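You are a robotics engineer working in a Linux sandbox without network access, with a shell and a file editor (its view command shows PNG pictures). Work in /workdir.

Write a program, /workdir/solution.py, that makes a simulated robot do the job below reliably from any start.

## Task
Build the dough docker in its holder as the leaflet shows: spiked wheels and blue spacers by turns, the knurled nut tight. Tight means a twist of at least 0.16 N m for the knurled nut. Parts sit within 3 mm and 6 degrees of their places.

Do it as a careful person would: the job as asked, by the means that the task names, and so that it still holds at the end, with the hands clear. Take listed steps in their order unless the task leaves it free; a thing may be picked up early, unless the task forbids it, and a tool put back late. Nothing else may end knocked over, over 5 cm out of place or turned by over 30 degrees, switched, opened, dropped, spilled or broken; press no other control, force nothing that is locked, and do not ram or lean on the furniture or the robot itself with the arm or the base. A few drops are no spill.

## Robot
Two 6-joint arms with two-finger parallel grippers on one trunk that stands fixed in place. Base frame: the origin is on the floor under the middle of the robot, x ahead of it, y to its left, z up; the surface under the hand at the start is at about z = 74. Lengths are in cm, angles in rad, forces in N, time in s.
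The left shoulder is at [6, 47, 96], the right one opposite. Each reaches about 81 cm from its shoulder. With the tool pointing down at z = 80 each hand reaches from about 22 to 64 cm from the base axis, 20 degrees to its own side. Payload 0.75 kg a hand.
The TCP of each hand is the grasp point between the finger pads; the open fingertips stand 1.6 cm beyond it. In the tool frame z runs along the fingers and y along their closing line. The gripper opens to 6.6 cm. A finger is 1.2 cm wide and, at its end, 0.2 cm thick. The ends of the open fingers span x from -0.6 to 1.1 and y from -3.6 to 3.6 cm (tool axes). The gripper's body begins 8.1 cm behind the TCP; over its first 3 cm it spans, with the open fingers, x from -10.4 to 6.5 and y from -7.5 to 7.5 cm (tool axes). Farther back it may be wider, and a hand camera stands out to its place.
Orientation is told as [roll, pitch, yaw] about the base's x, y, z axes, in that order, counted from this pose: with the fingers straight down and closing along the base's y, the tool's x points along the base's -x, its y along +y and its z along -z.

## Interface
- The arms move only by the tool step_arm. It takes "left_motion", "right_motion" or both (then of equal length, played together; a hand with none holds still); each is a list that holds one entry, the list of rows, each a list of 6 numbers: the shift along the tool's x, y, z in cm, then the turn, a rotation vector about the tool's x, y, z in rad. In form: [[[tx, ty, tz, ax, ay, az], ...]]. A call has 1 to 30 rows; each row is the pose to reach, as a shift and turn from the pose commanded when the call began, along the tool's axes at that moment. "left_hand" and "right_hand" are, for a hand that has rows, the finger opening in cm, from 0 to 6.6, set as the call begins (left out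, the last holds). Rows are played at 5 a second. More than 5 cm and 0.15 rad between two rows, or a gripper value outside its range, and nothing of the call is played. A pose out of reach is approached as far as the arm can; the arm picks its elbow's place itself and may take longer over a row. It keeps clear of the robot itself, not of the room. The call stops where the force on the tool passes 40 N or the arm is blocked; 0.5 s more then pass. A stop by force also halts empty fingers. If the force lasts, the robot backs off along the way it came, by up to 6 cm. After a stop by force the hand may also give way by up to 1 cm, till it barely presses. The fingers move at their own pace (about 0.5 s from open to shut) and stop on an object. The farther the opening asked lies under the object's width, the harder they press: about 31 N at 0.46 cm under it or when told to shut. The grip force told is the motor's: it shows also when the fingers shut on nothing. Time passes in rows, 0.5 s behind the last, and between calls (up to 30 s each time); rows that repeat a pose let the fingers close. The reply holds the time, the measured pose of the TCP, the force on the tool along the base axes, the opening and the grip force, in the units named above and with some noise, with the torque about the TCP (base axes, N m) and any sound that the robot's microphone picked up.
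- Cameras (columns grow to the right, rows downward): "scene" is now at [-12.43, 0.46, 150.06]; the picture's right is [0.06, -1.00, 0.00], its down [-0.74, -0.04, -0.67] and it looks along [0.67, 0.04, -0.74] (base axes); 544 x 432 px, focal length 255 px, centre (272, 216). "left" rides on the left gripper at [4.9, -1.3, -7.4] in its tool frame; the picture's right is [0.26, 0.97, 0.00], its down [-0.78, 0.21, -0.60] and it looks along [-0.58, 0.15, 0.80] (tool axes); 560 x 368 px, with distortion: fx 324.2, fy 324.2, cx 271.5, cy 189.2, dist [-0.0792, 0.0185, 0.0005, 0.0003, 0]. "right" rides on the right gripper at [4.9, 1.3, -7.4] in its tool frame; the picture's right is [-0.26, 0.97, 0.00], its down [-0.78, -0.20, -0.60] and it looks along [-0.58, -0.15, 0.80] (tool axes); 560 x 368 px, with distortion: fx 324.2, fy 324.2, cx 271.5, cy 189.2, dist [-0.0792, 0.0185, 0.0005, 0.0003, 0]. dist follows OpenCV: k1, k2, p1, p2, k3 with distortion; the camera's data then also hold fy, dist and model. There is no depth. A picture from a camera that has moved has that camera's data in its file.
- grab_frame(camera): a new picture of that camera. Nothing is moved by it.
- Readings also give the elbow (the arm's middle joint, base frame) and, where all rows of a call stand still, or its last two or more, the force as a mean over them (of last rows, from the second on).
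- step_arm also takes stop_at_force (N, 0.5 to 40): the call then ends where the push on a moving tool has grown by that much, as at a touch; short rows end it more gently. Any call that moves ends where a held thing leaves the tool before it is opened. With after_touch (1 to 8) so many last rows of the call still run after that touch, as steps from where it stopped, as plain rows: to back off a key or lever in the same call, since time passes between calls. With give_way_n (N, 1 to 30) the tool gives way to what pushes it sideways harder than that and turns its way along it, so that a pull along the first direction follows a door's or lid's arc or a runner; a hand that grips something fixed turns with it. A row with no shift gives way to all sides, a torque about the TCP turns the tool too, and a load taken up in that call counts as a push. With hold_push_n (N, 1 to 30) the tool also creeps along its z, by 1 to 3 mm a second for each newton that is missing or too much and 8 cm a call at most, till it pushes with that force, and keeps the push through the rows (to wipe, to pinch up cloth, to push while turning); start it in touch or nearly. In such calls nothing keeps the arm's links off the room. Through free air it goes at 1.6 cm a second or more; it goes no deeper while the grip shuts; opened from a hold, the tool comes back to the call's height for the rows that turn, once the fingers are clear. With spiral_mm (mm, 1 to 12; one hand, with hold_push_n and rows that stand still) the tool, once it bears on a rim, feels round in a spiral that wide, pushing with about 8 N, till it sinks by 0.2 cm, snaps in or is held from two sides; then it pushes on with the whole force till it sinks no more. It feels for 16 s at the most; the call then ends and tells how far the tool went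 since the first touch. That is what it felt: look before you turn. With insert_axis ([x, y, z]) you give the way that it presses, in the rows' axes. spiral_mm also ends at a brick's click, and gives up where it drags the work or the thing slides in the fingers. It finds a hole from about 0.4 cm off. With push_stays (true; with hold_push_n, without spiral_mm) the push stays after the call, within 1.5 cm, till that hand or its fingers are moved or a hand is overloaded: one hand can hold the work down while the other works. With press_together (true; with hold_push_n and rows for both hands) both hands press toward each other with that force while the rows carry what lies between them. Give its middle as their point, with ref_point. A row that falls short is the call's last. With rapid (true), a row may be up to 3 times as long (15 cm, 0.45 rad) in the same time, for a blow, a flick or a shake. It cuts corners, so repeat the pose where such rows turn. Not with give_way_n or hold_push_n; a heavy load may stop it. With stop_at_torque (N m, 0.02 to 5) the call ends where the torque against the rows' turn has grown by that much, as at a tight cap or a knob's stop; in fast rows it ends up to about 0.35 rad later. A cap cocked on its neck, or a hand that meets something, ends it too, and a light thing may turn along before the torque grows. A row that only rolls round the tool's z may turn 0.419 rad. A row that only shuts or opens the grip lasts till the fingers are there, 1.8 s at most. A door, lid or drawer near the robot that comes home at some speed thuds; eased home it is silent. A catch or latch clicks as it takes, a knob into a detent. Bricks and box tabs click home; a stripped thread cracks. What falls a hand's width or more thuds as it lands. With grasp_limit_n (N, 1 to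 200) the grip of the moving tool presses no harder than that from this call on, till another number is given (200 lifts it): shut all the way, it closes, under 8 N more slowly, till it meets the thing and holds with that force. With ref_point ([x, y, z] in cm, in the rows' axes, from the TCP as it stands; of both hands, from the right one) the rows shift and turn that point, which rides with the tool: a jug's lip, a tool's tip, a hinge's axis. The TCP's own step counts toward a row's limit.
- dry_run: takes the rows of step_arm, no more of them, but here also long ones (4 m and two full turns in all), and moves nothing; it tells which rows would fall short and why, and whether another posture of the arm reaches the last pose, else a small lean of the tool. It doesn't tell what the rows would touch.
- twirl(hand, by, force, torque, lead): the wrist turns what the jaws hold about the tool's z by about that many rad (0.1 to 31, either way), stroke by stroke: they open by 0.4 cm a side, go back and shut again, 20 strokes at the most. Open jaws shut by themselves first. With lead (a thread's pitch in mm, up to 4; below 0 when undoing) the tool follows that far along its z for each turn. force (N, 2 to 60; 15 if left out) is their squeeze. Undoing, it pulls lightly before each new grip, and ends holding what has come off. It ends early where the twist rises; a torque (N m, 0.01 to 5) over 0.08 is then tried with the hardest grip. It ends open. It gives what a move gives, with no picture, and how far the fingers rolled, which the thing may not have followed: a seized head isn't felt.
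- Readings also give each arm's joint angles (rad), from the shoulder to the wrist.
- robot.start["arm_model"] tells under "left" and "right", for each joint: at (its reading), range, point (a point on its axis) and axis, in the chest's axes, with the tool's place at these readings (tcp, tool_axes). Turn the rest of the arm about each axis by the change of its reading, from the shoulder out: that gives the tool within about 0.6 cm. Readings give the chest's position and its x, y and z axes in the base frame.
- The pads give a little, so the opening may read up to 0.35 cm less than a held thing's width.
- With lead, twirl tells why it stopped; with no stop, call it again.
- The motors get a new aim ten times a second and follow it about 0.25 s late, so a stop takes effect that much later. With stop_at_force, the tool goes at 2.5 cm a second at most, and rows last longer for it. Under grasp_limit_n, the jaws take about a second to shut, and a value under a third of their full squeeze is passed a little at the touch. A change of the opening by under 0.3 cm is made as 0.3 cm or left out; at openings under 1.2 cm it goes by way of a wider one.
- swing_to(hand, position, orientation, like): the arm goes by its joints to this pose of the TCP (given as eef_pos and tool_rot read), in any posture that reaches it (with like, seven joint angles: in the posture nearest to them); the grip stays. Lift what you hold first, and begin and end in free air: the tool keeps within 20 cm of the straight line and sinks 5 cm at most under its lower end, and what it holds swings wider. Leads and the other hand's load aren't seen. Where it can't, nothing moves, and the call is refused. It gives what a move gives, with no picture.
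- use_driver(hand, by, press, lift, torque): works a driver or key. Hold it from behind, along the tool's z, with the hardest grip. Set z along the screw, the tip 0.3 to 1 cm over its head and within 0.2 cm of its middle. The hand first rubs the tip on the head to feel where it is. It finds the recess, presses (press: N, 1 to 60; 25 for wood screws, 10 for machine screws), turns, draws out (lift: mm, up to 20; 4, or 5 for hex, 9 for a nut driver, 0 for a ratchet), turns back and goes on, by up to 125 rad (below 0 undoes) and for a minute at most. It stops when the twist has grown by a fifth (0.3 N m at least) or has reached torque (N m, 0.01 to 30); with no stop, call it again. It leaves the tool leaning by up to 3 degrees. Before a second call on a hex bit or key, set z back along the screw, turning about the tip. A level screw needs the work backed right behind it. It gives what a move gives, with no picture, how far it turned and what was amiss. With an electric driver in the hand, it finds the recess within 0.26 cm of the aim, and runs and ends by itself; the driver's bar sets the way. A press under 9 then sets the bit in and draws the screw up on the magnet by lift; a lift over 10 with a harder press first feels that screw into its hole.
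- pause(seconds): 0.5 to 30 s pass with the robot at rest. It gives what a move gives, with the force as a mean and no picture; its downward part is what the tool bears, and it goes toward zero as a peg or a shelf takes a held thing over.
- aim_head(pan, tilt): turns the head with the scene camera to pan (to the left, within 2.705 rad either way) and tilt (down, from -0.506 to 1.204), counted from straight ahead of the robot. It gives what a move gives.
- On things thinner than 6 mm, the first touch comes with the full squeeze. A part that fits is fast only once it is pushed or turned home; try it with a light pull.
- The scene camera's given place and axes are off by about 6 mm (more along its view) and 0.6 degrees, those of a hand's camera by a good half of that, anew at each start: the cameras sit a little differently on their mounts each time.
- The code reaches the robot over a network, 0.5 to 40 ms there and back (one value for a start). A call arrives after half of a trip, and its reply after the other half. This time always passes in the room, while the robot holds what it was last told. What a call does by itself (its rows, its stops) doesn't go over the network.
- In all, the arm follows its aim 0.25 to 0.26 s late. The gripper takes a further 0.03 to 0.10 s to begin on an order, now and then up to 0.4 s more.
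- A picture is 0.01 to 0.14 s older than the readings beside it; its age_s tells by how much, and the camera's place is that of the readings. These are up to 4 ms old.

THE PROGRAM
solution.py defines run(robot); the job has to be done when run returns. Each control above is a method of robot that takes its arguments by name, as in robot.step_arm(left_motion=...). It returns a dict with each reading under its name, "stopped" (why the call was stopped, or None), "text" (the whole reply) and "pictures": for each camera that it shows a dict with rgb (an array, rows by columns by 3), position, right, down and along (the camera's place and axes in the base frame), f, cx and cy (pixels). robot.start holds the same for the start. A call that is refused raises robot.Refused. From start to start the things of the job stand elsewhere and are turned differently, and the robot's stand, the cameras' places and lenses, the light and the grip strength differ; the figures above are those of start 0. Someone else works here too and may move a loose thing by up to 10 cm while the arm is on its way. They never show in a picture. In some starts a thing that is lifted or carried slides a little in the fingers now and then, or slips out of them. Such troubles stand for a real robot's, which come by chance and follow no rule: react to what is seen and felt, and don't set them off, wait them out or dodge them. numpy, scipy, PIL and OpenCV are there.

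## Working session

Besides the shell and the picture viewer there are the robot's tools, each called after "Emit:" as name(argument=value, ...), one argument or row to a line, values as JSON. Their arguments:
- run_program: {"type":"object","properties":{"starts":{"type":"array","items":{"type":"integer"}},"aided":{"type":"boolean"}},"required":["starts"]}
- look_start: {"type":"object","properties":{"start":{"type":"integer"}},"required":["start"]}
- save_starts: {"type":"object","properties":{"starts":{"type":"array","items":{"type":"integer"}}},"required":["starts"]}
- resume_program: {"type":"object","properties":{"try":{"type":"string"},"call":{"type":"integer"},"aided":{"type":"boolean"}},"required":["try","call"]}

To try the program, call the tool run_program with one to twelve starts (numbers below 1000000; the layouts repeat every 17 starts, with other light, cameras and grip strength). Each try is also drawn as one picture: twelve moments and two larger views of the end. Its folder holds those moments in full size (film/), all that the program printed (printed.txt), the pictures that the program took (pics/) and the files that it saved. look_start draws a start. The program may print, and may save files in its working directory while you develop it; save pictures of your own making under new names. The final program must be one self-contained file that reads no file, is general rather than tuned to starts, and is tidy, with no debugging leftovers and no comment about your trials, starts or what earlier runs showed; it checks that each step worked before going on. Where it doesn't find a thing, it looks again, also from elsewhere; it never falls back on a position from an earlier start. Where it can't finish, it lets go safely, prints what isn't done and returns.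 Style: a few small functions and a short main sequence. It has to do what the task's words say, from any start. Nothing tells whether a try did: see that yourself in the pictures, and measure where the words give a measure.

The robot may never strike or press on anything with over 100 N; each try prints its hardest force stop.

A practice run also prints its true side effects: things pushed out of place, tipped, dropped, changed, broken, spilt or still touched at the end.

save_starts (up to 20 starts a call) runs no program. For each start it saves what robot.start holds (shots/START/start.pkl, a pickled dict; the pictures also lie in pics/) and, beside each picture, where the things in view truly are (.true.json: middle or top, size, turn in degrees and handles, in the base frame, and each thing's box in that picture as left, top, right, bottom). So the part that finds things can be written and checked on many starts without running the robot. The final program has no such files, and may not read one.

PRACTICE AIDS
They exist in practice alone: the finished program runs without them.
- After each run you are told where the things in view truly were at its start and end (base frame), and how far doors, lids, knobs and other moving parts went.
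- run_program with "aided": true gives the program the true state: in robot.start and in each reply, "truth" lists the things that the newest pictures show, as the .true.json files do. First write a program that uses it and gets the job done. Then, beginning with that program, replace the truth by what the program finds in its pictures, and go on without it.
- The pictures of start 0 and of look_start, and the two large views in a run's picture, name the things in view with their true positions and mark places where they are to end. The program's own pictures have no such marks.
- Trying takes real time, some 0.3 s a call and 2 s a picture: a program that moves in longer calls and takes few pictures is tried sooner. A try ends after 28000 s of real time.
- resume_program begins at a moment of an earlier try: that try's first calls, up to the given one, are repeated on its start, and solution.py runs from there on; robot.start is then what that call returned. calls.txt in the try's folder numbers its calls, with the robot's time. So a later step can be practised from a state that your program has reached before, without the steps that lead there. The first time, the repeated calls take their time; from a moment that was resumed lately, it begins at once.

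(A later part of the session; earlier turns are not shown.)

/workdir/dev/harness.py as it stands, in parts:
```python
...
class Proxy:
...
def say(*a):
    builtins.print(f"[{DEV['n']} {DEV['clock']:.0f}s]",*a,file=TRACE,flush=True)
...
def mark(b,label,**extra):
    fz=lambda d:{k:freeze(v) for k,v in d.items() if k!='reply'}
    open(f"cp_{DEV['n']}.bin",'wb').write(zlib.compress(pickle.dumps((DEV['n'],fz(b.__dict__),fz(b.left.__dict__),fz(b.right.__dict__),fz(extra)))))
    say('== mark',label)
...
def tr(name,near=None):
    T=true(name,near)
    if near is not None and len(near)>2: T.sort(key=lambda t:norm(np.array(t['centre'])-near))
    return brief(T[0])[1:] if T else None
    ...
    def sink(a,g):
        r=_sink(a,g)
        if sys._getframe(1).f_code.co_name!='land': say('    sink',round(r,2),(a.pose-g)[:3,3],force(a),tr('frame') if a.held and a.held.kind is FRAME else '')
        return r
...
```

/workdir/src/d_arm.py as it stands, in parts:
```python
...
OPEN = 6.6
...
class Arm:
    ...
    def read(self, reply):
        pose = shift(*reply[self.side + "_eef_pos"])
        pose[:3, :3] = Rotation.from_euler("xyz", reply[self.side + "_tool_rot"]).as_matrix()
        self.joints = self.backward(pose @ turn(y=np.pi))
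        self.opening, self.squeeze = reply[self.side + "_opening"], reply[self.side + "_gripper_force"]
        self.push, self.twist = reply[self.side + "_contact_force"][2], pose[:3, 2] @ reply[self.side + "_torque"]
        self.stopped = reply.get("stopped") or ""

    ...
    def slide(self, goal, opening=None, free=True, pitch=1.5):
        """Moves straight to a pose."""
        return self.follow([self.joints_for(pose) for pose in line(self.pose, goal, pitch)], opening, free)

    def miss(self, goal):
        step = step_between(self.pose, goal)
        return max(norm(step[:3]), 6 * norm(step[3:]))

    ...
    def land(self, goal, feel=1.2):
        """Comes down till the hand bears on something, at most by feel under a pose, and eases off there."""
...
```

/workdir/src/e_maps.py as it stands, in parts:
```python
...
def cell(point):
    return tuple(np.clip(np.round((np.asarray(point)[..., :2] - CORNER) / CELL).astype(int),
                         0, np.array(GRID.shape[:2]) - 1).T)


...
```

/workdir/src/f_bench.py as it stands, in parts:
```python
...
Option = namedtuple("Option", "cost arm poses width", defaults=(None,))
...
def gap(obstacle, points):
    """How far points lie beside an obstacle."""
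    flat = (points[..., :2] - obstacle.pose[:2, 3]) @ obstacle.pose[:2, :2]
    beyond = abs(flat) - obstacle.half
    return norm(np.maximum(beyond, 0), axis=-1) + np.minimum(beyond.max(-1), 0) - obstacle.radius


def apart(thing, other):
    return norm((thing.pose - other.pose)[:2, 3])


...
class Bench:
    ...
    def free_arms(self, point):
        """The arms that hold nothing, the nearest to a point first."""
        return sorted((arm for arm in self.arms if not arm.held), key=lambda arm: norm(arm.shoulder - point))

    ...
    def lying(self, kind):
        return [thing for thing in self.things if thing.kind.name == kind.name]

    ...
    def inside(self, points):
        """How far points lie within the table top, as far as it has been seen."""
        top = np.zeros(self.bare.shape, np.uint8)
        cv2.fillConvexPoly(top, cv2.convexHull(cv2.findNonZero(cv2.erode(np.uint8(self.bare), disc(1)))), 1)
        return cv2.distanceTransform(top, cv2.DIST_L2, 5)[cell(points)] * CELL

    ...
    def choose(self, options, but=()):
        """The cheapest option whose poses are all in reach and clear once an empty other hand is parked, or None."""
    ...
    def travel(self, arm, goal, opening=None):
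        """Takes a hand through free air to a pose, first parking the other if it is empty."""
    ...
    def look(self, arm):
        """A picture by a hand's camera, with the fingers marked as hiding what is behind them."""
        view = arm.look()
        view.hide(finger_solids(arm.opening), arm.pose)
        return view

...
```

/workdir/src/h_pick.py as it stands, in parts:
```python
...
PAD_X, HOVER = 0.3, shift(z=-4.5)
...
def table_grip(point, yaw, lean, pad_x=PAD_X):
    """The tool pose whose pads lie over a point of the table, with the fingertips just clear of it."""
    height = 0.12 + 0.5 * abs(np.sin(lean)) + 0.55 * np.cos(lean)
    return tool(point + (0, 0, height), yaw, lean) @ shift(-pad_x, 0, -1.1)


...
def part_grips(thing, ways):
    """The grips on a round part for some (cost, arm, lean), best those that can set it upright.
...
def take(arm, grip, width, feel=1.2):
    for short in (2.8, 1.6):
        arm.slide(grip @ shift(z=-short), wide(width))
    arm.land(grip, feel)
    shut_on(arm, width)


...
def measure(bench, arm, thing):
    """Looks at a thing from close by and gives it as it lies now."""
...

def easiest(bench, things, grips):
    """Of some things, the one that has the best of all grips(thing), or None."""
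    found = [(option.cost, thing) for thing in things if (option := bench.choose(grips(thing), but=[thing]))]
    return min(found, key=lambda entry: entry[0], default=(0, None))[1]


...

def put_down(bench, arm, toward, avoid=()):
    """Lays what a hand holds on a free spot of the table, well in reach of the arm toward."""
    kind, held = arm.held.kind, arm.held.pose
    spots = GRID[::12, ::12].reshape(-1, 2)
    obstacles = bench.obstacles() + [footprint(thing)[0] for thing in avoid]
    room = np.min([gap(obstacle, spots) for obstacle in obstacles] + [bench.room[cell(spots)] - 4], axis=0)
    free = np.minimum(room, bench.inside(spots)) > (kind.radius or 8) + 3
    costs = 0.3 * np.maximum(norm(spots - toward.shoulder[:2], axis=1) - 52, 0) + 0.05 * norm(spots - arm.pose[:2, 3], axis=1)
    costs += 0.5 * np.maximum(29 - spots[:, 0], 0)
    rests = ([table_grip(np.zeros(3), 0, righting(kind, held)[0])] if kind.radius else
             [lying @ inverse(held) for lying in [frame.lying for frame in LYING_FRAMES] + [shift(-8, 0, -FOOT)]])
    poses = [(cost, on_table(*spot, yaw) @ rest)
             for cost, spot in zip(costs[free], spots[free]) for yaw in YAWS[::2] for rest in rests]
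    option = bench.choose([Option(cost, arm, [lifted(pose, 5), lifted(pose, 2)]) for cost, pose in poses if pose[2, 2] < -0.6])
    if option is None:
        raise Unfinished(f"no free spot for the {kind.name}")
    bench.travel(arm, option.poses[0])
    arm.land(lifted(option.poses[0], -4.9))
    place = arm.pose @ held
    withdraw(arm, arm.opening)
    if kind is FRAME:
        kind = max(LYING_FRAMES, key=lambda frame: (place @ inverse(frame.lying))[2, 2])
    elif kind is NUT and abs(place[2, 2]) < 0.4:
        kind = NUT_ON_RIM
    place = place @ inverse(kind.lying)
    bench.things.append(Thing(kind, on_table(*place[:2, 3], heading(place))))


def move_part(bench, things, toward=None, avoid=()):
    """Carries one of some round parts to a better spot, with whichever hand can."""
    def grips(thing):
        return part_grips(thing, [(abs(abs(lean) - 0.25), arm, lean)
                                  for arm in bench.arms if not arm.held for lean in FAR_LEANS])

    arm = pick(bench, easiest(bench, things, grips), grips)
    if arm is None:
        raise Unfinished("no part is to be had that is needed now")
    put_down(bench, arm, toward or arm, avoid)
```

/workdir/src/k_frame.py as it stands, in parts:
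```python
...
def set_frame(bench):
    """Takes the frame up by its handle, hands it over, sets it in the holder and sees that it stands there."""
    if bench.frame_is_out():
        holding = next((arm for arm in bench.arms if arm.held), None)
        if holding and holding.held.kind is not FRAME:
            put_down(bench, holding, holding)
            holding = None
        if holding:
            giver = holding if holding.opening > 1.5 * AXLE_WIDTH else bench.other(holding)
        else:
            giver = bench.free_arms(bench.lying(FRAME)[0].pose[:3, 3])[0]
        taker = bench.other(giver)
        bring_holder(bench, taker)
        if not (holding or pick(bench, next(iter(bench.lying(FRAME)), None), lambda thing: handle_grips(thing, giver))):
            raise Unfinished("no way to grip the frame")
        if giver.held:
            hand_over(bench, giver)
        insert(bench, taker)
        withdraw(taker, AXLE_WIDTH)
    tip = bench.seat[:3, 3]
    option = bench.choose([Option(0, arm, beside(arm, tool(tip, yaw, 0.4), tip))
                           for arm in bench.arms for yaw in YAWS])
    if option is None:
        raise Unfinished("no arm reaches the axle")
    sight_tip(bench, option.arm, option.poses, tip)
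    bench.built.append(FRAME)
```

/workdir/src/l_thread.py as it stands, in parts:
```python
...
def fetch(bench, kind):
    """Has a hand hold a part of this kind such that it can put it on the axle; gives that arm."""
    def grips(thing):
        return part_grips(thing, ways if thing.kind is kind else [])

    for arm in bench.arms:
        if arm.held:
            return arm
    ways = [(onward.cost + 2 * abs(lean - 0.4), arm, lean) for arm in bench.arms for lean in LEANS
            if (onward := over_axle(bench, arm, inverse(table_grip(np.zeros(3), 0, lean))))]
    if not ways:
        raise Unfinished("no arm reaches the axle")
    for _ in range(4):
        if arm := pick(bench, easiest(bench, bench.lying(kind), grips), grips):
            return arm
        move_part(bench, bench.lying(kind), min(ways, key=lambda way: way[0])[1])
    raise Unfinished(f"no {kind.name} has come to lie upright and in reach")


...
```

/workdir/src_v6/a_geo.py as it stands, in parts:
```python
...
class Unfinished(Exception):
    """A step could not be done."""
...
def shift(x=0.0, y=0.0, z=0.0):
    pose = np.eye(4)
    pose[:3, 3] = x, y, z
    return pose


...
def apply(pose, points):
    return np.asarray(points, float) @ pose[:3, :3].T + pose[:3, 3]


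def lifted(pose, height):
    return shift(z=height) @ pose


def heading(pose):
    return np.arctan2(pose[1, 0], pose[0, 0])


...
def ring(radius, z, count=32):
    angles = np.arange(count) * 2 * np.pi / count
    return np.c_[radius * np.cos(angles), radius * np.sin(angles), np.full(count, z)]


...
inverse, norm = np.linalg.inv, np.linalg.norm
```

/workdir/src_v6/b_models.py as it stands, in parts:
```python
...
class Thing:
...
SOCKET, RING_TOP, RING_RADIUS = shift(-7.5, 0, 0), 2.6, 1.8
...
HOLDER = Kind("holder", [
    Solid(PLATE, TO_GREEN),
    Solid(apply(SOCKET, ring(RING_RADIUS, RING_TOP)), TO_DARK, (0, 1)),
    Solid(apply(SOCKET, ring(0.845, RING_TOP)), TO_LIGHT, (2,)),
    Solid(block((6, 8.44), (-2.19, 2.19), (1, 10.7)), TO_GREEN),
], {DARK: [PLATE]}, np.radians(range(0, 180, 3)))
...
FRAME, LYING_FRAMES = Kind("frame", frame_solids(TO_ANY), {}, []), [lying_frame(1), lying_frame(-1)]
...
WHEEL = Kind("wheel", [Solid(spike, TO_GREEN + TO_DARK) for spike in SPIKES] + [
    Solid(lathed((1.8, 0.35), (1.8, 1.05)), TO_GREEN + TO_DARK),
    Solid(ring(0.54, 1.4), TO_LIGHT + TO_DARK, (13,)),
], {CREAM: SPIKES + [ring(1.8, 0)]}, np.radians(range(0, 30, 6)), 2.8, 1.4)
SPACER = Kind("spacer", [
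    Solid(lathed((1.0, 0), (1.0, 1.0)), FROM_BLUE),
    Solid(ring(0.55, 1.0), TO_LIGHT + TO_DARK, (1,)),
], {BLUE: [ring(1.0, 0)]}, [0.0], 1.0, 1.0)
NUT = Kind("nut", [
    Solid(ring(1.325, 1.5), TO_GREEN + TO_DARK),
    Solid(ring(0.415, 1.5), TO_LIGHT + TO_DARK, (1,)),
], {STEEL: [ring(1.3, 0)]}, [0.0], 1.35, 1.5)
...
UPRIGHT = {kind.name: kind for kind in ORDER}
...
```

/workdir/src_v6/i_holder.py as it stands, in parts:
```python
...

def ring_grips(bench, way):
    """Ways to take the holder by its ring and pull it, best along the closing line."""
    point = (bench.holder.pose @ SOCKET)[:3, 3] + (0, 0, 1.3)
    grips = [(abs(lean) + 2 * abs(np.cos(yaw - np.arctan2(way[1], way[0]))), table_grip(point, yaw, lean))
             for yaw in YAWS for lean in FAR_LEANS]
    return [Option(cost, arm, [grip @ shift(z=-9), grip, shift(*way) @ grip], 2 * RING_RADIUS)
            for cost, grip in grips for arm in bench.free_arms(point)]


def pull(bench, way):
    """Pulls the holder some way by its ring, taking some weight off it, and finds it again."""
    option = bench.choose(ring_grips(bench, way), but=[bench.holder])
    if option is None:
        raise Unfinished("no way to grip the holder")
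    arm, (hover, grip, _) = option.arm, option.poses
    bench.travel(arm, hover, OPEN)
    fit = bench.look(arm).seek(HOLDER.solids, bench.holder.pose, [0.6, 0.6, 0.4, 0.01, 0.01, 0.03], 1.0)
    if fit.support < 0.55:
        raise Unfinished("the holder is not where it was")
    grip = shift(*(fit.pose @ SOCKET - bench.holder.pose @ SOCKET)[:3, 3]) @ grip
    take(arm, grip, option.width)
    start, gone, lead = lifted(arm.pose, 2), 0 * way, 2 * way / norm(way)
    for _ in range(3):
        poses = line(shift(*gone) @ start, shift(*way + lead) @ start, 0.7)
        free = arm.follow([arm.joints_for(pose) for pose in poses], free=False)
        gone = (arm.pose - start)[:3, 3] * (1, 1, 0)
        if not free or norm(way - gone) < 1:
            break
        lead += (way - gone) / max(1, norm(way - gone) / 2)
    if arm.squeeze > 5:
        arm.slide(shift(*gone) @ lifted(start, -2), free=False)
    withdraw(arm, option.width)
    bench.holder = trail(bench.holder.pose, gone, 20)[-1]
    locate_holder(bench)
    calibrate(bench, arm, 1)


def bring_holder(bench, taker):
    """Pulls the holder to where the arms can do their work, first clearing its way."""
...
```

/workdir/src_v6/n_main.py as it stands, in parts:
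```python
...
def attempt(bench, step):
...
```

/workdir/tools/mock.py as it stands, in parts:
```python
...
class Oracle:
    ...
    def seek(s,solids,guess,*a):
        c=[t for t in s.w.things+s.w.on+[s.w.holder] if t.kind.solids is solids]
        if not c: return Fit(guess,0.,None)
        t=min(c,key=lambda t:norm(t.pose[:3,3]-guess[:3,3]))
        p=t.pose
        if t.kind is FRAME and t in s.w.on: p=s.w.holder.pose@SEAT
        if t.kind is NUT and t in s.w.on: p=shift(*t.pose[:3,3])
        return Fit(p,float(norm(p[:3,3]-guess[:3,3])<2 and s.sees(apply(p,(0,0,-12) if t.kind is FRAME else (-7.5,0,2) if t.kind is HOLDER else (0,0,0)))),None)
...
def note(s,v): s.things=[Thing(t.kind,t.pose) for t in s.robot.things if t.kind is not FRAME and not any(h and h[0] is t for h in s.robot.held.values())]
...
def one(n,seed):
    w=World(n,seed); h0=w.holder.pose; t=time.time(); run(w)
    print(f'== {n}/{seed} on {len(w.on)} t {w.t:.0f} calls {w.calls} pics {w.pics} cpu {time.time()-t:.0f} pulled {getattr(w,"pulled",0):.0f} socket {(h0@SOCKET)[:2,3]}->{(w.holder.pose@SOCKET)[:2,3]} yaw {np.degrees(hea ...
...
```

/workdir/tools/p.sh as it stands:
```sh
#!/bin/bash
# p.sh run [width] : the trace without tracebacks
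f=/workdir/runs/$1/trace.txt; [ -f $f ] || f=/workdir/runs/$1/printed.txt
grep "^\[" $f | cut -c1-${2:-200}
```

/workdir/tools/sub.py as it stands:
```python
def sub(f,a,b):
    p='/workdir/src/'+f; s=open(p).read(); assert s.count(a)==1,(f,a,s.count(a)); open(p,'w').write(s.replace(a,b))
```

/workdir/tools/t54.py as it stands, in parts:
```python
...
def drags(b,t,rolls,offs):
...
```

```bash
cd /workdir; cat > /tmp/fix.py <<'EOF'
exec(open('/workdir/tools/sub.py').read())
s=open('/workdir/src/h_pick.py').read()
a=s.index('def easiest('); b=s.index('def put_down(')
s=s[:a]+'''def approach(bench, things, grips):
    """Brings a hand to the first pose of the best of all grips(thing), and looks at that thing from there.

    Gives the thing and the option for it as it lies now, or twice None if no option can be taken.
    """
    for _ in range(4):
        options = [(thing, option) for thing in things if (option := bench.choose(grips(thing), but=[thing]))]
        if not options:
            return None, None
        thing, option = min(options, key=lambda entry: entry[1].cost)
        arm, kind = option.arm, thing.kind
        bench.travel(arm, option.poses[0], OPEN if option.width else 0)
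        things = [thing := measure(bench, arm, thing)]
        option = bench.choose([one for one in grips(thing) if one.arm is arm and arm.miss(one.poses[0]) < 2.5], things)
        if option and thing.kind is kind:
            return thing, option
    raise Unfinished(f"found no good grip on the {kind.name}")


def pick(bench, things, grips):
    """Takes up one of some things by the best of all grips(thing); gives the arm that holds it, or None."""
    thing, option = approach(bench, things, grips)
    if option is None:
        return None
    arm, (_, grip) = option.arm, option.poses
    take(arm, grip, option.width)
    bench.things.remove(thing)
    pose = inverse(arm.pose) @ lifted(thing.pose, arm.pose[2, 3] - grip[2, 3])
    arm.held = Thing(UPRIGHT[thing.kind.name], pose @ thing.kind.lying)
    arm.slide(lifted(arm.pose, 5))
    return arm


'''+s[b:]
a=s.index('def move_part(')
s=s[:a]+'''def drags(bench, thing):
    """Ways to set shut fingers on a round part and draw it along, best to where it has most room."""
    point, options = thing.pose[:3, 3], []
    obstacles = [obstacle for obstacle in bench.obstacles([thing]) if obstacle.top > point[2] + 0.3]
    for way in ring(6, 0, 12):
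        track = np.linspace(point, point + way, 5)
        room = np.min([gap(obstacle, track) for obstacle in obstacles] + [bench.room[cell(track)], bench.inside(track)], axis=0)
        if room.min() > min(room[0], thing.kind.radius) - 0.2:
            options += [Option(abs(lean) - min(room[-1], 10), arm, [grip @ HOVER, grip, shift(*way) @ grip], 0)
                        for lean in FAR_LEANS for yaw in YAWS for arm in bench.free_arms(point)
                        for grip in [table_grip(point + (0, 0, thing.kind.height), yaw, lean)]]
    return options


def drag_out(bench, things):
    """Draws one of some round parts out of a spot where no hand can grip it."""
    thing, option = approach(bench, things, lambda thing: drags(bench, thing))
    if option is None:
        raise Unfinished("no part is to be had that is needed now")
    arm, (_, start, end) = option.arm, option.poses
    arm.slide(start @ shift(z=-1.6))
    arm.land(start, 0.6)
    arm.sink(lifted(end, arm.pose[2, 3] - end[2, 3] - 0.2))
    arm.slide(end @ HOVER)
    thing.pose = end @ inverse(start) @ thing.pose
    bench.note(bench.look(arm))


def move_part(bench, things, toward=None, avoid=()):
    """Brings one of some round parts to a better spot, with whichever hand can."""
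    ways = [(abs(abs(lean) - 0.25), arm, lean) for arm in bench.arms if not arm.held for lean in FAR_LEANS]
    if arm := pick(bench, things, lambda thing: part_grips(thing, ways)):
        put_down(bench, arm, toward or arm, avoid)
    else:
        drag_out(bench, [thing for thing in bench.things if any(apart(thing, other) < 3 for other in things)])
'''
s=s.replace('''    else:
        drag_out(bench, [thing for thing in bench.things if any(apart(thing, other) < 3 for other in things)])
''','''    else:
        drag_out(bench, things)
''')
open('/workdir/src/h_pick.py','w').write(s)
sub('l_thread.py','pick(bench, easiest(bench, bench.lying(kind), grips), grips)','pick(bench, bench.lying(kind), grips)')
sub('l_thread.py','''    for _ in range(4):
        if arm := pick''','''    for _ in range(5):
        if arm := pick''')
sub('k_frame.py','pick(bench, next(iter(bench.lying(FRAME)), None), lambda','pick(bench, bench.lying(FRAME), lambda')
s=open('/workdir/src/i_holder.py').read()
a=s.index('def ring_grips('); b=s.index('    take(arm, grip, option.width)')
s=s[:a]+'''def holder_grips(bench, way):
    """Ways to pull the holder by its ring, best along the closing line, or else lengthwise by its fork."""
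    holder = bench.holder.pose
    socket, fork = apply(holder @ SOCKET, (0, 0, 1.3)), apply(holder, (7.2, 0, 5))
    grips = [(2 * abs(np.cos(yaw - np.arctan2(way[1], way[0]))), socket, yaw, 2 * RING_RADIUS, way) for yaw in YAWS]
    grips += [(20 + width, fork, heading(holder) + k * np.pi / 2, width, 6 * holder[:3, 0])
              for k, width in enumerate((4.4, 2.45) * 2)]
    return [Option(cost + abs(lean), arm, [grip @ shift(z=-9), grip, shift(*way) @ grip], width)
            for cost, point, yaw, width, way in grips for lean in FAR_LEANS
            for grip in [table_grip(point, yaw, lean)] for arm in bench.free_arms(point)]


def pull(bench, way):
    """Pulls the holder some way, taking some weight off it, and finds it again."""
    option = bench.choose(holder_grips(bench, way), but=[bench.holder])
    if option is None:
        raise Unfinished("no way to grip the holder")
    arm, (hover, grip, end) = option.arm, option.poses
    way, point = (end - grip)[:3, 3], grip[:3, 3]
    bench.travel(arm, hover, OPEN)
    fit = bench.look(arm).seek(HOLDER.solids, bench.holder.pose, [0.6, 0.6, 0.4, 0.01, 0.01, 0.03], 1.0)
    if fit.support < 0.55:
        raise Unfinished("the holder is not where it was")
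    grip = shift(*apply(fit.pose @ inverse(bench.holder.pose), point) - point) @ grip
'''+s[b:]
open('/workdir/src/i_holder.py','w').write(s)
EOF
python3 /tmp/fix.py
cat > dev/drag.py <<'EOF'
def experiment(b):
    attempt(b,survey); mark(b,'survey',step=1)
    if not b.choose([o for o in holder_grips(b,np.array([-6.,0,0])) if o.cost<20],[b.holder]):
        bring_holder(b,b.left); return
    rng=np.random.default_rng(1); _drags=drags
    for kind in (WHEEL,SPACER,NUT,WHEEL,SPACER,NUT):
        lean_=rng.choice([0,.3,-.3,.6,-.6,-.75,-.9]); ang=rng.uniform(0,6.3)
        globals()['drags']=lambda b,t:[o._replace(cost=o.cost*.1+5*abs(lean(o.poses[1])-lean_)) for o in _drags(b,t)]
        things=b.lying(kind); t=things[rng.integers(len(things))]; before=tr(kind.name,t.pose[:2,3]); p=t.pose[:2,3].copy()
        try: drag_out(b,[t])
        except Unfinished as e: say('FAILED',e); continue
        a=min(b.arms,key=lambda a:a.opening); tip=apply(a.pose,(0.3,0,6))
        say('DRAG',kind.name,'lean',lean(a.pose),'from',before,'hand',tip[:2]-p,'to',tr(kind.name,tip[:2]),'known',min(b.lying(kind),key=lambda t:norm(t.pose[:2,3]-tip[:2])).pose[:2,3],len(b.things))
EOF
python3 tools/build.py drag; grep -n "ring_grips\|easiest" src/*.py tools/mock.py dev/harness.py
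```

```text
built 1923 lines
```

Emit:
run_program(
  starts=[40,3,9,16],
  aided=true,
)

```text
start 40: the program ran to its end; ended at 169 s after 91 calls; force stops 0; side effects: none; picture: runs/044_start40/film.png
truly, at the start (base frame, cm): docker holder middle [59.5, -5.9, 79.4], turned -100.0 degrees; docker frame middle [60.1, -34.6, 75.3], turned -102.0 degrees; spiked wheel middle [39.1, 17.2, 74.7], turned -89.0 degrees; wheel spacer middle [41.3, 3.1, 74.5], turned 60.0 degrees; spiked wheel middle [37.5, 32.7, 74.7], turned 141.0 degrees; spiked wheel middle [54.7, 17.2, 74.7], turned 155.0 degrees; wheel spacer middle [48.2, -9.3, 74.5], turned -115.0 degrees; spiked wheel middle [50.1, 28.8, 74.7], turned -74.0 degrees; wheel spacer middle [39.3, -14.3, 74.5], turned -162.0 degrees; spiked wheel middle [67.6, 22.2, 74.7], turned -90.0 degrees; knurled nut middle [39.3, -21.2, 74.7], turned 120.0 degrees
truly, at the end (base frame, cm): docker holder middle [59.5, -5.9, 79.4], turned -100.0 degrees; docker frame middle [60.1, -34.6, 75.3], turned -102.0 degrees; spiked wheel middle [39.1, 17.2, 74.7], turned -89.0 degrees; spiked wheel middle [40.5, 37.4, 74.7], turned 138.0 degrees; spiked wheel middle [54.7, 17.2, 74.7], turned 155.0 degrees; spiked wheel middle [50.1, 28.8, 74.7], turned -74.0 degrees; wheel spacer middle [36.9, -9.5, 74.5], turned -167.0 degrees; spiked wheel middle [67.6, 27.4, 74.7], turned -92.0 degrees; knurled nut middle [39.3, -24.3, 74.7], turned 129.0 degrees; leaflet middle [83.6, -9.7, 87.3], turned -95.0 degrees
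ERROR ValueError('min() iterable argument is empty')
setbacks 0

start 3: the program ran to its end; ended at 145 s after 81 calls; force stops 0; side effects: none; picture: runs/044_start3/film.png
truly, at the start (base frame, cm): docker holder middle [53.6, -9.9, 79.4], turned -76.0 degrees; docker frame middle [40.4, -38.8, 75.3], turned -102.0 degrees; spiked wheel middle [42.3, 9.0, 74.7], turned -81.0 degrees; spiked wheel middle [45.2, 37.8, 74.7], turned 153.0 degrees; wheel spacer middle [36.1, -4.7, 74.5], turned 169.0 degrees; spiked wheel middle [34.0, 17.4, 74.7], turned 102.0 degrees; wheel spacer middle [41.2, 0.7, 74.5], turned -55.0 degrees; spiked wheel middle [46.2, 26.6, 74.7], turned 84.0 degrees; wheel spacer middle [42.1, -8.6, 74.5], turned 89.0 degrees; spiked wheel middle [55.9, 15.8, 74.7], turned 20.0 degrees; knurled nut middle [37.7, -15.9, 74.7], turned -160.0 degrees
truly, at the end (base frame, cm): docker holder middle [53.6, -9.9, 79.4], turned -76.0 degrees; docker frame middle [40.4, -38.8, 75.3], turned -102.0 degrees; spiked wheel middle [42.3, 9.0, 74.7], turned -81.0 degrees; wheel spacer middle [30.9, -7.5, 74.5], turned -154.0 degrees; spiked wheel middle [50.0, 40.5, 74.7], turned 151.0 degrees; wheel spacer middle [36.1, -4.7, 74.5], turned 169.0 degrees; spiked wheel middle [34.0, 17.4, 74.7], turned 102.0 degrees; wheel spacer middle [41.2, 0.7, 74.5], turned -55.0 degrees; spiked wheel middle [51.8, 26.7, 74.7], turned 79.0 degrees; wheel spacer middle [39.2, -13.8, 74.5], turned 72.0 degrees; spiked wheel middle [55.9, 15.8, 74.7], turned 20.0 degrees; knurled nut middle [38.7, -16.9, 74.7], turned -177.0 degrees; leaflet middle [76.7, -6.8, 87.3], turned -92.0 degrees
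setbacks 0

start 9: the program ran to its end; ended at 178 s after 98 calls; force stops 0; side effects: none; picture: runs/044_start9/film.png
truly, at the start (base frame, cm): docker holder middle [51.4, 3.2, 79.4], turned -2.0 degrees; docker frame middle [55.9, -19.3, 75.3], turned -89.0 degrees; spiked wheel middle [32.2, 20.4, 74.7], turned 97.0 degrees; wheel spacer middle [27.9, 0.5, 74.5], turned -89.0 degrees; spiked wheel middle [35.1, 34.5, 74.7], turned 156.0 degrees; wheel spacer middle [30.4, 8.5, 74.5], turned -74.0 degrees; spiked wheel middle [44.5, 16.0, 74.7], turned -104.0 degrees; wheel spacer middle [34.1, 0.1, 74.5], turned -3.0 degrees; spiked wheel middle [53.2, 27.4, 74.7], turned 12.0 degrees; wheel spacer middle [44.5, -7.2, 74.5], turned -81.0 degrees; spiked wheel middle [53.8, 14.8, 74.7], turned 61.0 degrees; knurled nut middle [41.2, -16.8, 74.7], turned 7.0 degrees
truly, at the end (base frame, cm): docker holder middle [51.4, 3.2, 79.4], turned -2.0 degrees; docker frame middle [55.9, -19.3, 75.3], turned -89.0 degrees; spiked wheel middle [32.2, 20.4, 74.7], turned 97.0 degrees; wheel spacer middle [28.1, 0.7, 74.5], turned -89.0 degrees; spiked wheel middle [35.1, 34.5, 74.7], turned 156.0 degrees; wheel spacer middle [31.7, 10.3, 74.5], turned -74.0 degrees; spiked wheel middle [44.5, 16.0, 74.7], turned -104.0 degrees; wheel spacer middle [34.1, 0.1, 74.5], turned -3.0 degrees; spiked wheel middle [57.9, 29.7, 74.7], turned 16.0 degrees; wheel spacer middle [44.5, -7.2, 74.5], turned -81.0 degrees; spiked wheel middle [58.2, 17.0, 74.7], turned 59.0 degrees; knurled nut middle [36.2, -14.1, 74.7], turned 23.0 degrees
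setbacks 0

start 16: the program ran to its end; ended at 166 s after 88 calls; force stops 0; side effects: none; picture: runs/044_start16/film.png
truly, at the start (base frame, cm): docker holder middle [50.1, -10.2, 79.4], turned -77.0 degrees; docker frame middle [55.2, -38.3, 75.3], turned -107.0 degrees; spiked wheel middle [34.8, 12.3, 74.7], turned 96.0 degrees; spiked wheel middle [29.9, 32.6, 74.7], turned -96.0 degrees; wheel spacer middle [38.8, -8.9, 74.5], turned 100.0 degrees; spiked wheel middle [42.7, 10.8, 74.7], turned -6.0 degrees; wheel spacer middle [38.5, -18.9, 74.5], turned 132.0 degrees; spiked wheel middle [39.2, 21.3, 74.7], turned 164.0 degrees; wheel spacer middle [30.7, -18.3, 74.5], turned -69.0 degrees; spiked wheel middle [54.2, 10.2, 74.7], turned 112.0 degrees; knurled nut middle [34.1, -12.9, 74.7], turned 149.0 degrees
truly, at the end (base frame, cm): docker holder middle [50.1, -10.2, 79.4], turned -77.0 degrees; docker frame middle [55.2, -38.3, 75.3], turned -107.0 degrees; spiked wheel middle [34.8, 12.3, 74.7], turned 96.0 degrees; wheel spacer middle [31.3, -5.1, 74.5], turned -12.0 degrees; spiked wheel middle [29.9, 32.6, 74.7], turned -96.0 degrees; wheel spacer middle [38.8, -8.9, 74.5], turned 100.0 degrees; spiked wheel middle [42.7, 10.8, 74.7], turned -6.0 degrees; spiked wheel middle [44.4, 23.8, 74.7], turned 157.0 degrees; wheel spacer middle [33.6, -23.3, 74.5], turned -76.0 degrees; spiked wheel middle [56.8, 14.5, 74.7], turned 116.0 degrees; knurled nut middle [31.4, -17.6, 74.7], turned 149.0 degrees
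setbacks 0
```

```bash
cd /workdir; for s in 40 3 9 16; do echo "--- $s"; tools/p.sh 044_start$s 210 | grep -E "DRAG|FAILED|land|sink|!!"; done; tail -12 runs/044_start40/trace.txt
```

```text
--- 40
[30 73s]   land [ 0.09 -0.13 -0.41] [5.2, -3.1, -1.0] [(0.67, 0.9), (0.52, 1.8), (0.21, 1.7), (0.01, 3.8)]
[31 75s]     sink 0.26 [ 0.19 -0.72  0.26] [4.1, -2.8, -0.4] 
[33 77s] DRAG wheel lean 0.6 from ([67.6, 22.2, 74.7], -90.0, 0) hand [0.34 6.35] to ([67.6, 27.4, 74.7], -92.0, 0) known [67.12 28.26] 11
[41 89s]   land [ 0.11  0.01 -0.17] [3.0, -2.1, -0.7] [(0.54, 0.1), (-0.04, 1.0), (-0.02, 2.7), (-0.02, 4.8)]
[42 91s]     sink 0.19 [0.35 0.14 0.19] [1.5, -2.2, -0.7] 
[44 93s] DRAG spacer lean -0.02 from ([41.3, 3.1, 74.5], 60.0, 0) hand [-5.14 -2.22] to ([37.4, 0.3, 74.5], 57.0, 0) known [37.25  0.78] 11
[53 110s]   land [-0.02 -0.06 -0.37] [0.3, -0.4, 0.6] [(0.67, 0.9), (0.33, 0.7), (0.01, 2.1), (0.0, 6.8)]
[54 113s]     sink 0.25 [0.13 0.52 0.25] [1.9, 2.6, 3.2] 
[56 114s] DRAG nut lean -0.02 from ([39.3, -21.2, 74.7], 120.0, 0) hand [-5.8  62.57] to ([39.3, -24.2, 74.7], 130.0, 0) known [ 39.43 -26.74] 11
[65 130s]   land [ 0.07 -0.08 -0.35] [2.8, -0.4, -0.8] [(0.8, 1.9), (0.41, 1.6), (0.09, 2.1), (-0.03, 7.7)]
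[66 132s]     sink 0.15 [ 0.   -0.6   0.15] [-3.3, -1.5, 5.0] 
[68 134s] DRAG wheel lean -0.31 from ([37.5, 32.7, 74.7], 141.0, 0) hand [2.99 4.69] to ([40.5, 37.4, 74.7], 138.0, 0) known [39.97 38.  ] 11
[77 149s]   land [-0.03  0.09 -0.29] [1.7, 1.7, -1.2] [(0.65, 1.8), (0.3, 0.4), (0.02, 1.8), (0.0, 6.4)]
[78 152s]     sink 0.31 [ 0.35 -0.    0.31] [-1.9, -2.5, 4.1] 
[80 153s] DRAG spacer lean -0.02 from ([39.3, -14.3, 74.5], -162.0, 0) hand [-5.45 56.49] to ([47.8, -1.7, 74.5], -17.0, 0) known [37.25  0.78] 11
[88 165s]   land [-0.11  0.02 -0.16] [-0.9, 0.0, 0.9] [(0.4, 1.1), (0.1, 0.1), (0.03, 6.1), (0.02, 12.0)]
[89 167s]     sink -0.17 [-0.23 -0.2  -0.17] [-1.9, -2.1, 0.6] 
--- 3
[29 64s]   land [-0.06  0.14 -0.4 ] [0.6, -0.6, 0.4] [(0.71, 0.6), (0.43, 0.9), (0.11, 0.5), (0.0, 6.3)]
[30 67s]     sink 0.11 [-0.18  0.07  0.11] [-4.4, 1.7, 5.4] 
[32 68s] DRAG wheel lean 0.6 from ([46.2, 26.6, 74.7], 84.0, 0) hand [4.8  0.23] to ([51.8, 26.7, 74.7], 79.0, 0) known [51.96 27.  ] 11
[41 85s]   land [-0.08 -0.2  -0.16] [-1.2, -0.9, 1.0] [(0.69, 0.4), (0.31, 1.1), (0.0, 0.7), (-0.03, 4.1)]
[42 87s]     sink -0.04 [-0.2  -0.11 -0.04] [0.9, 2.9, -2.5] 
[44 89s] DRAG spacer lean -0.01 from ([36.1, -4.7, 74.5], 169.0, 0) hand [ 2.33 48.17] to ([36.1, -4.7, 74.5], 169.0, 0) known [41.59  0.94] 11
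[52 100s]   land [ 0.01 -0.03 -0.12] [-1.4, 0.2, 1.5] [(0.4, 1.6), (0.13, 1.3), (0.0, 6.0), (-0.03, 10.8)]
[53 102s]     sink -0.31 [-0.09 -0.22 -0.31] [1.4, 2.1, -1.0] 
[55 104s] DRAG nut lean -0.01 from ([37.7, -15.9, 74.7], -160.0, 0) hand [-4.51 58.14] to ([38.7, -16.9, 74.7], -177.0, 0) known [ 41.03 -20.9 ] 11
[64 119s]   land [ 0.01 -0.1  -0.32] [0.0, 0.3, 0.2] [(0.6, 0.6), (0.25, 1.3), (-0.01, 2.8), (-0.05, 7.5)]
[65 122s]     sink 0.14 [-0.19 -0.55  0.14] [-4.8, -0.9, 6.8] 
[67 123s] DRAG wheel lean -0.3 from ([45.2, 37.8, 74.7], 153.0, 0) hand [3.96 2.33] to ([50.0, 40.5, 74.7], 151.0, 0) known [50.17 40.57] 11
[76 138s]   land [ 0.04  0.02 -0.3 ] [-2.2, 0.3, 3.1] [(0.57, 0.7), (0.39, 0.2), (0.0, 1.2), (0.01, 2.9)]
[77 140s]     sink 0.18 [0.06 0.06 0.18] [1.9, 2.4, -0.7] 
[79 142s] DRAG spacer lean -0.02 from ([42.1, -8.6, 74.5], 89.0, 0) hand [-8.79 50.99] to ([41.2, 0.7, 74.5], -55.0, 0) known [41.59  0.94] 11
[81 145s] FAILED the nut is not where it was
--- 9
[38 84s]   land [-0.19 -0.11 -0.39] [4.0, -2.8, -1.7] [(0.63, 1.0), (0.33, 1.1), (0.19, 1.6), (0.01, 2.4)]
[39 86s]     sink 0.33 [-0.43 -0.55  0.33] [-4.4, 1.7, 4.1] 
[41 87s] DRAG wheel lean 0.59 from ([53.8, 14.8, 74.7], 61.0, 0) hand [4.75 2.4 ] to ([58.2, 17.0, 74.7], 59.0, 0) known [58.93 17.11] 11
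[49 99s]   land [ 0.02  0.05 -0.19] [-0.3, 0.8, -0.2] [(0.49, 1.8), (0.01, 0.7), (-0.01, 4.0), (-0.01, 8.5)]
[50 101s]     sink -0.37 [-0.24  0.05 -0.37] [1.6, -1.6, -1.4] 
[52 103s] DRAG spacer lean -0.01 from ([30.4, 8.5, 74.5], -74.0, 0) hand [2.51 5.88] to ([31.7, 10.3, 74.5], -74.0, 0) known [34.15 13.72] 11
[61 120s]   land [-0.05  0.01 -0.23] [2.8, 3.2, -0.1] [(0.51, 0.9), (0.25, 3.1), (0.0, 4.4), (0.0, 7.8)]
[62 123s]     sink 0.21 [ 0.69 -0.31  0.21] [3.9, 2.3, 1.4] 
[64 124s] DRAG nut lean -0.03 from ([41.2, -16.8, 74.7], 7.0, 0) hand [-8.23 58.52] to ([36.4, -14.0, 74.7], 9.0, 0) known [ 37.   -14.05] 11
[73 139s]   land [ 0.01 -0.07 -0.44] [0.6, -0.1, -0.8] [(0.72, 0.8), (0.33, 0.8), (0.19, 1.2), (0.01, 5.8)]
[74 142s]     sink 0.27 [-0.04 -0.69  0.27] [-4.4, 0.9, 4.7] 
[76 143s] DRAG wheel lean -0.3 from ([53.2, 27.4, 74.7], 12.0, 0) hand [5.   2.28] to ([57.9, 29.7, 74.7], 16.0, 0) known [58.48 29.87] 11
[84 155s]   land [-0.06 -0.01 -0.05] [0.2, -0.3, 1.8] [(0.23, 1.2), (0.01, 2.4), (0.0, 3.8), (0.02, 8.7)]
[85 158s]     sink -0.16 [-0.26 -0.01 -0.16] [2.2, -2.8, -1.8] 
[87 159s] DRAG spacer lean -0.31 from ([27.9, 0.5, 74.5], -89.0, 0) hand [2.34 5.33] to ([31.7, 10.3, 74.5], -74.0, 0) known [34.82  0.25] 10
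[95 174s]   land [ 0.07 -0.21  0.02] [0.8, -0.3, 1.2] [(1.58, 1.7), (0.21, 0.9), (0.0, 1.7), (0.0, 7.0)]
[96 176s]     sink -0.15 [-0.21 -0.06 -0.15] [2.6, 2.0, -2.2] 
[98 178s] DRAG nut lean -0.02 from ([36.4, -14.0, 74.7], 9.0, 0) hand [-3.25 55.89] to ([36.2, -14.1, 74.7], 23.0, 0) known [ 34.05 -19.25] 10
--- 16
[30 72s]   land [ 0.03 -0.14 -0.34] [0.4, -1.8, -0.1] [(0.54, 1.5), (0.24, 1.0), (0.08, 0.5), (0.0, 3.7)]
[31 75s]     sink 0.2 [-0.11 -0.71  0.2 ] [2.7, -2.6, -0.8] 
[33 76s] DRAG wheel lean 0.6 from ([54.2, 10.2, 74.7], 112.0, 0) hand [3.16 4.47] to ([56.8, 14.5, 74.7], 116.0, 0) known [56.77 14.88] 11
[41 93s]   land [-0.05 -0.1   0.03] [0.1, -1.0, -1.0] [(1.42, 0.2), (0.35, 0.1), (-0.02, 2.5), (-0.02, 7.4)]
[42 96s]     sink -0.29 [-0.07  0.08 -0.29] [2.4, 4.1, -2.2] 
[44 98s] DRAG spacer lean -0.0 from ([33.1, -2.3, 74.5], -13.0, 0) hand [-0.25 44.56] to ([31.3, -5.1, 74.5], -12.0, 0) known [31.44 -4.65] 11
[51 108s]   land [-0.14  0.07  0.05] [1.3, 2.6, 0.0] [(1.56, 1.1), (0.29, 0.3), (0.01, 3.1), (-0.01, 7.8)]
[52 110s]     sink -0.14 [-0.13 -0.11 -0.14] [-0.9, -3.3, 1.2] 
[54 112s] DRAG nut lean -0.0 from ([34.1, -12.9, 74.7], 149.0, 0) hand [-1.26 55.2 ] to ([34.1, -12.9, 74.7], 149.0, 0) known [ 34.35 -12.42] 11
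[63 127s]   land [ 0.12 -0.19 -0.29] [0.3, 0.5, 0.8] [(0.4, 0.8), (0.0, 0.6), (0.03, 1.5), (-0.01, 10.2)]
[64 130s]     sink 0.12 [ 0.09 -0.66  0.12] [-3.9, 0.2, 6.6] 
[66 131s] DRAG wheel lean -0.31 from ([39.2, 21.3, 74.7], 164.0, 0) hand [5.42 2.59] to ([44.4, 23.8, 74.7], 157.0, 0) known [44.34 24.28] 11
[75 147s]   land [-0.01 -0.05 -0.46] [-0.7, 0.9, -0.8] [(0.69, 1.8), (0.42, 1.4), (0.1, 1.1), (0.0, 2.9)]
[76 150s]     sink 0.17 [-0.14  0.33  0.17] [-0.3, 1.5, 2.8] 
[78 151s] DRAG spacer lean -0.01 from ([38.8, -8.9, 74.5], 100.0, 0) hand [ 2.31 60.9 ] to ([38.8, -8.9, 74.5], 100.0, 0) known [31.44 -4.65] 11
[85 162s]   land [ 0.   -0.05  0.05] [-0.7, -1.3, 0.0] [(1.78, 1.9), (0.33, 1.5), (0.01, 3.9), (-0.01, 8.5)]
[86 165s]     sink 0.17 [0.2  0.22 0.17] [2.7, 3.5, 1.0] 
[88 166s] DRAG nut lean -0.01 from ([34.1, -12.9, 74.7], 149.0, 0) hand [-0.73 55.11] to ([31.4, -17.6, 74.7], 149.0, 0) known [ 31.52 -17.26] 11
[82 157s]   measure right lean -0.01 nut 0 {3: 0.64, 2: 1.0, 14: 0} [ 39.53 -23.89  73.98] moved 2.9 true ([39.3, -24.2, 74.7], 130.0, 0)
[88 165s]   land [-0.11  0.02 -0.16] [-0.9, 0.0, 0.9] [(0.4, 1.1), (0.1, 0.1), (0.03, 6.1), (0.02, 12.0)]
[89 167s]     sink -0.17 [-0.23 -0.2  -0.17] [-1.9, -2.1, 0.6] 
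Traceback (most recent call last):
  File "solution.py", line 1904, in run
    DEV['bench']=b; experiment(b)
                    ~~~~~~~~~~^^^
  File "solution.py", line 1922, in experiment
    say('DRAG',kind.name,'lean',lean(a.pose),'from',before,'hand',tip[:2]-p,'to',tr(kind.name,tip[:2]),'known',min(b.lying(kind),key=lambda t:norm(t.pose[:2,3]-tip[:2])).pose[:2,3],len(b.things))
                                                                                                               ~~~^^^^^^^^^^^^^^^^^^^^^^^^^^^^^^^^^^^^^^^^^^^^^^^^^^^^^^^
ValueError: min() iterable argument is empty
[91 169s] end; real 224 cpu 31
```

```bash
cd /workdir; ls; ls src dev tools; wc -l src/*.py; ls runs | tail -5
```

```text
dev
pics
runs
shots
solution.py
src
src_old
src_v1
src_v2
src_v3
src_v4
src_v5
src_v6
start0
tools
trace.txt
v
dev:
all.py
d1.py
drag.py
drops.py
e1.py
e10.py
e11.py
e2.py
e3.py
e4.py
e5.py
e6.py
e7.py
e8.py
e9.py
f1.py
f2.py
f3.py
f4.py
harness.py
stress.py

src:
a_geo.py
b_models.py
c_view.py
d_arm.py
e_maps.py
f_bench.py
g_survey.py
h_pick.py
i_holder.py
j_tip.py
k_frame.py
l_thread.py
m_nut.py
n_main.py

tools:
base0.py
base1.py
build.py
calls.py
dbg.py
kin.py
lib.py
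m.py
mock.py
moves.py
p.sh
see.py
see2.py
spir.py
sub.py
t1.py
t10.py
t11.py
t12.py
t13.py
t14.py
t15.py
t16.py
t17.py
t18.py
t19.py
t2.py
t20.py
t21.py
t22.py
t23.py
t24.py
t25.py
t26.py
t3.py
t30.py
t31.py
t32.py
t33.py
t34.py
t35.py
t36.py
t37.py
t38.py
t4.py
t40.py
t41.py
t42.py
t43.py
t44.py
t45.py
t46.py
t47.py
t48.py
t49.py
t5.py
t50.py
t51.py
t52.py
t53.py
t54.py
t6.py
t7.py
t8.py
t9.py
tipdata.py
tiplib.py
tips.py
vis0.py
   91 src/a_geo.py
  114 src/b_models.py
  129 src/c_view.py
  206 src/d_arm.py
   75 src/e_maps.py
  337 src/f_bench.py
   88 src/g_survey.py
  176 src/h_pick.py
  110 src/i_holder.py
   59 src/j_tip.py
  131 src/k_frame.py
   91 src/l_thread.py
   97 src/m_nut.py
   54 src/n_main.py
 1758 total
043_start50
044_start16
044_start3
044_start40
044_start9
```

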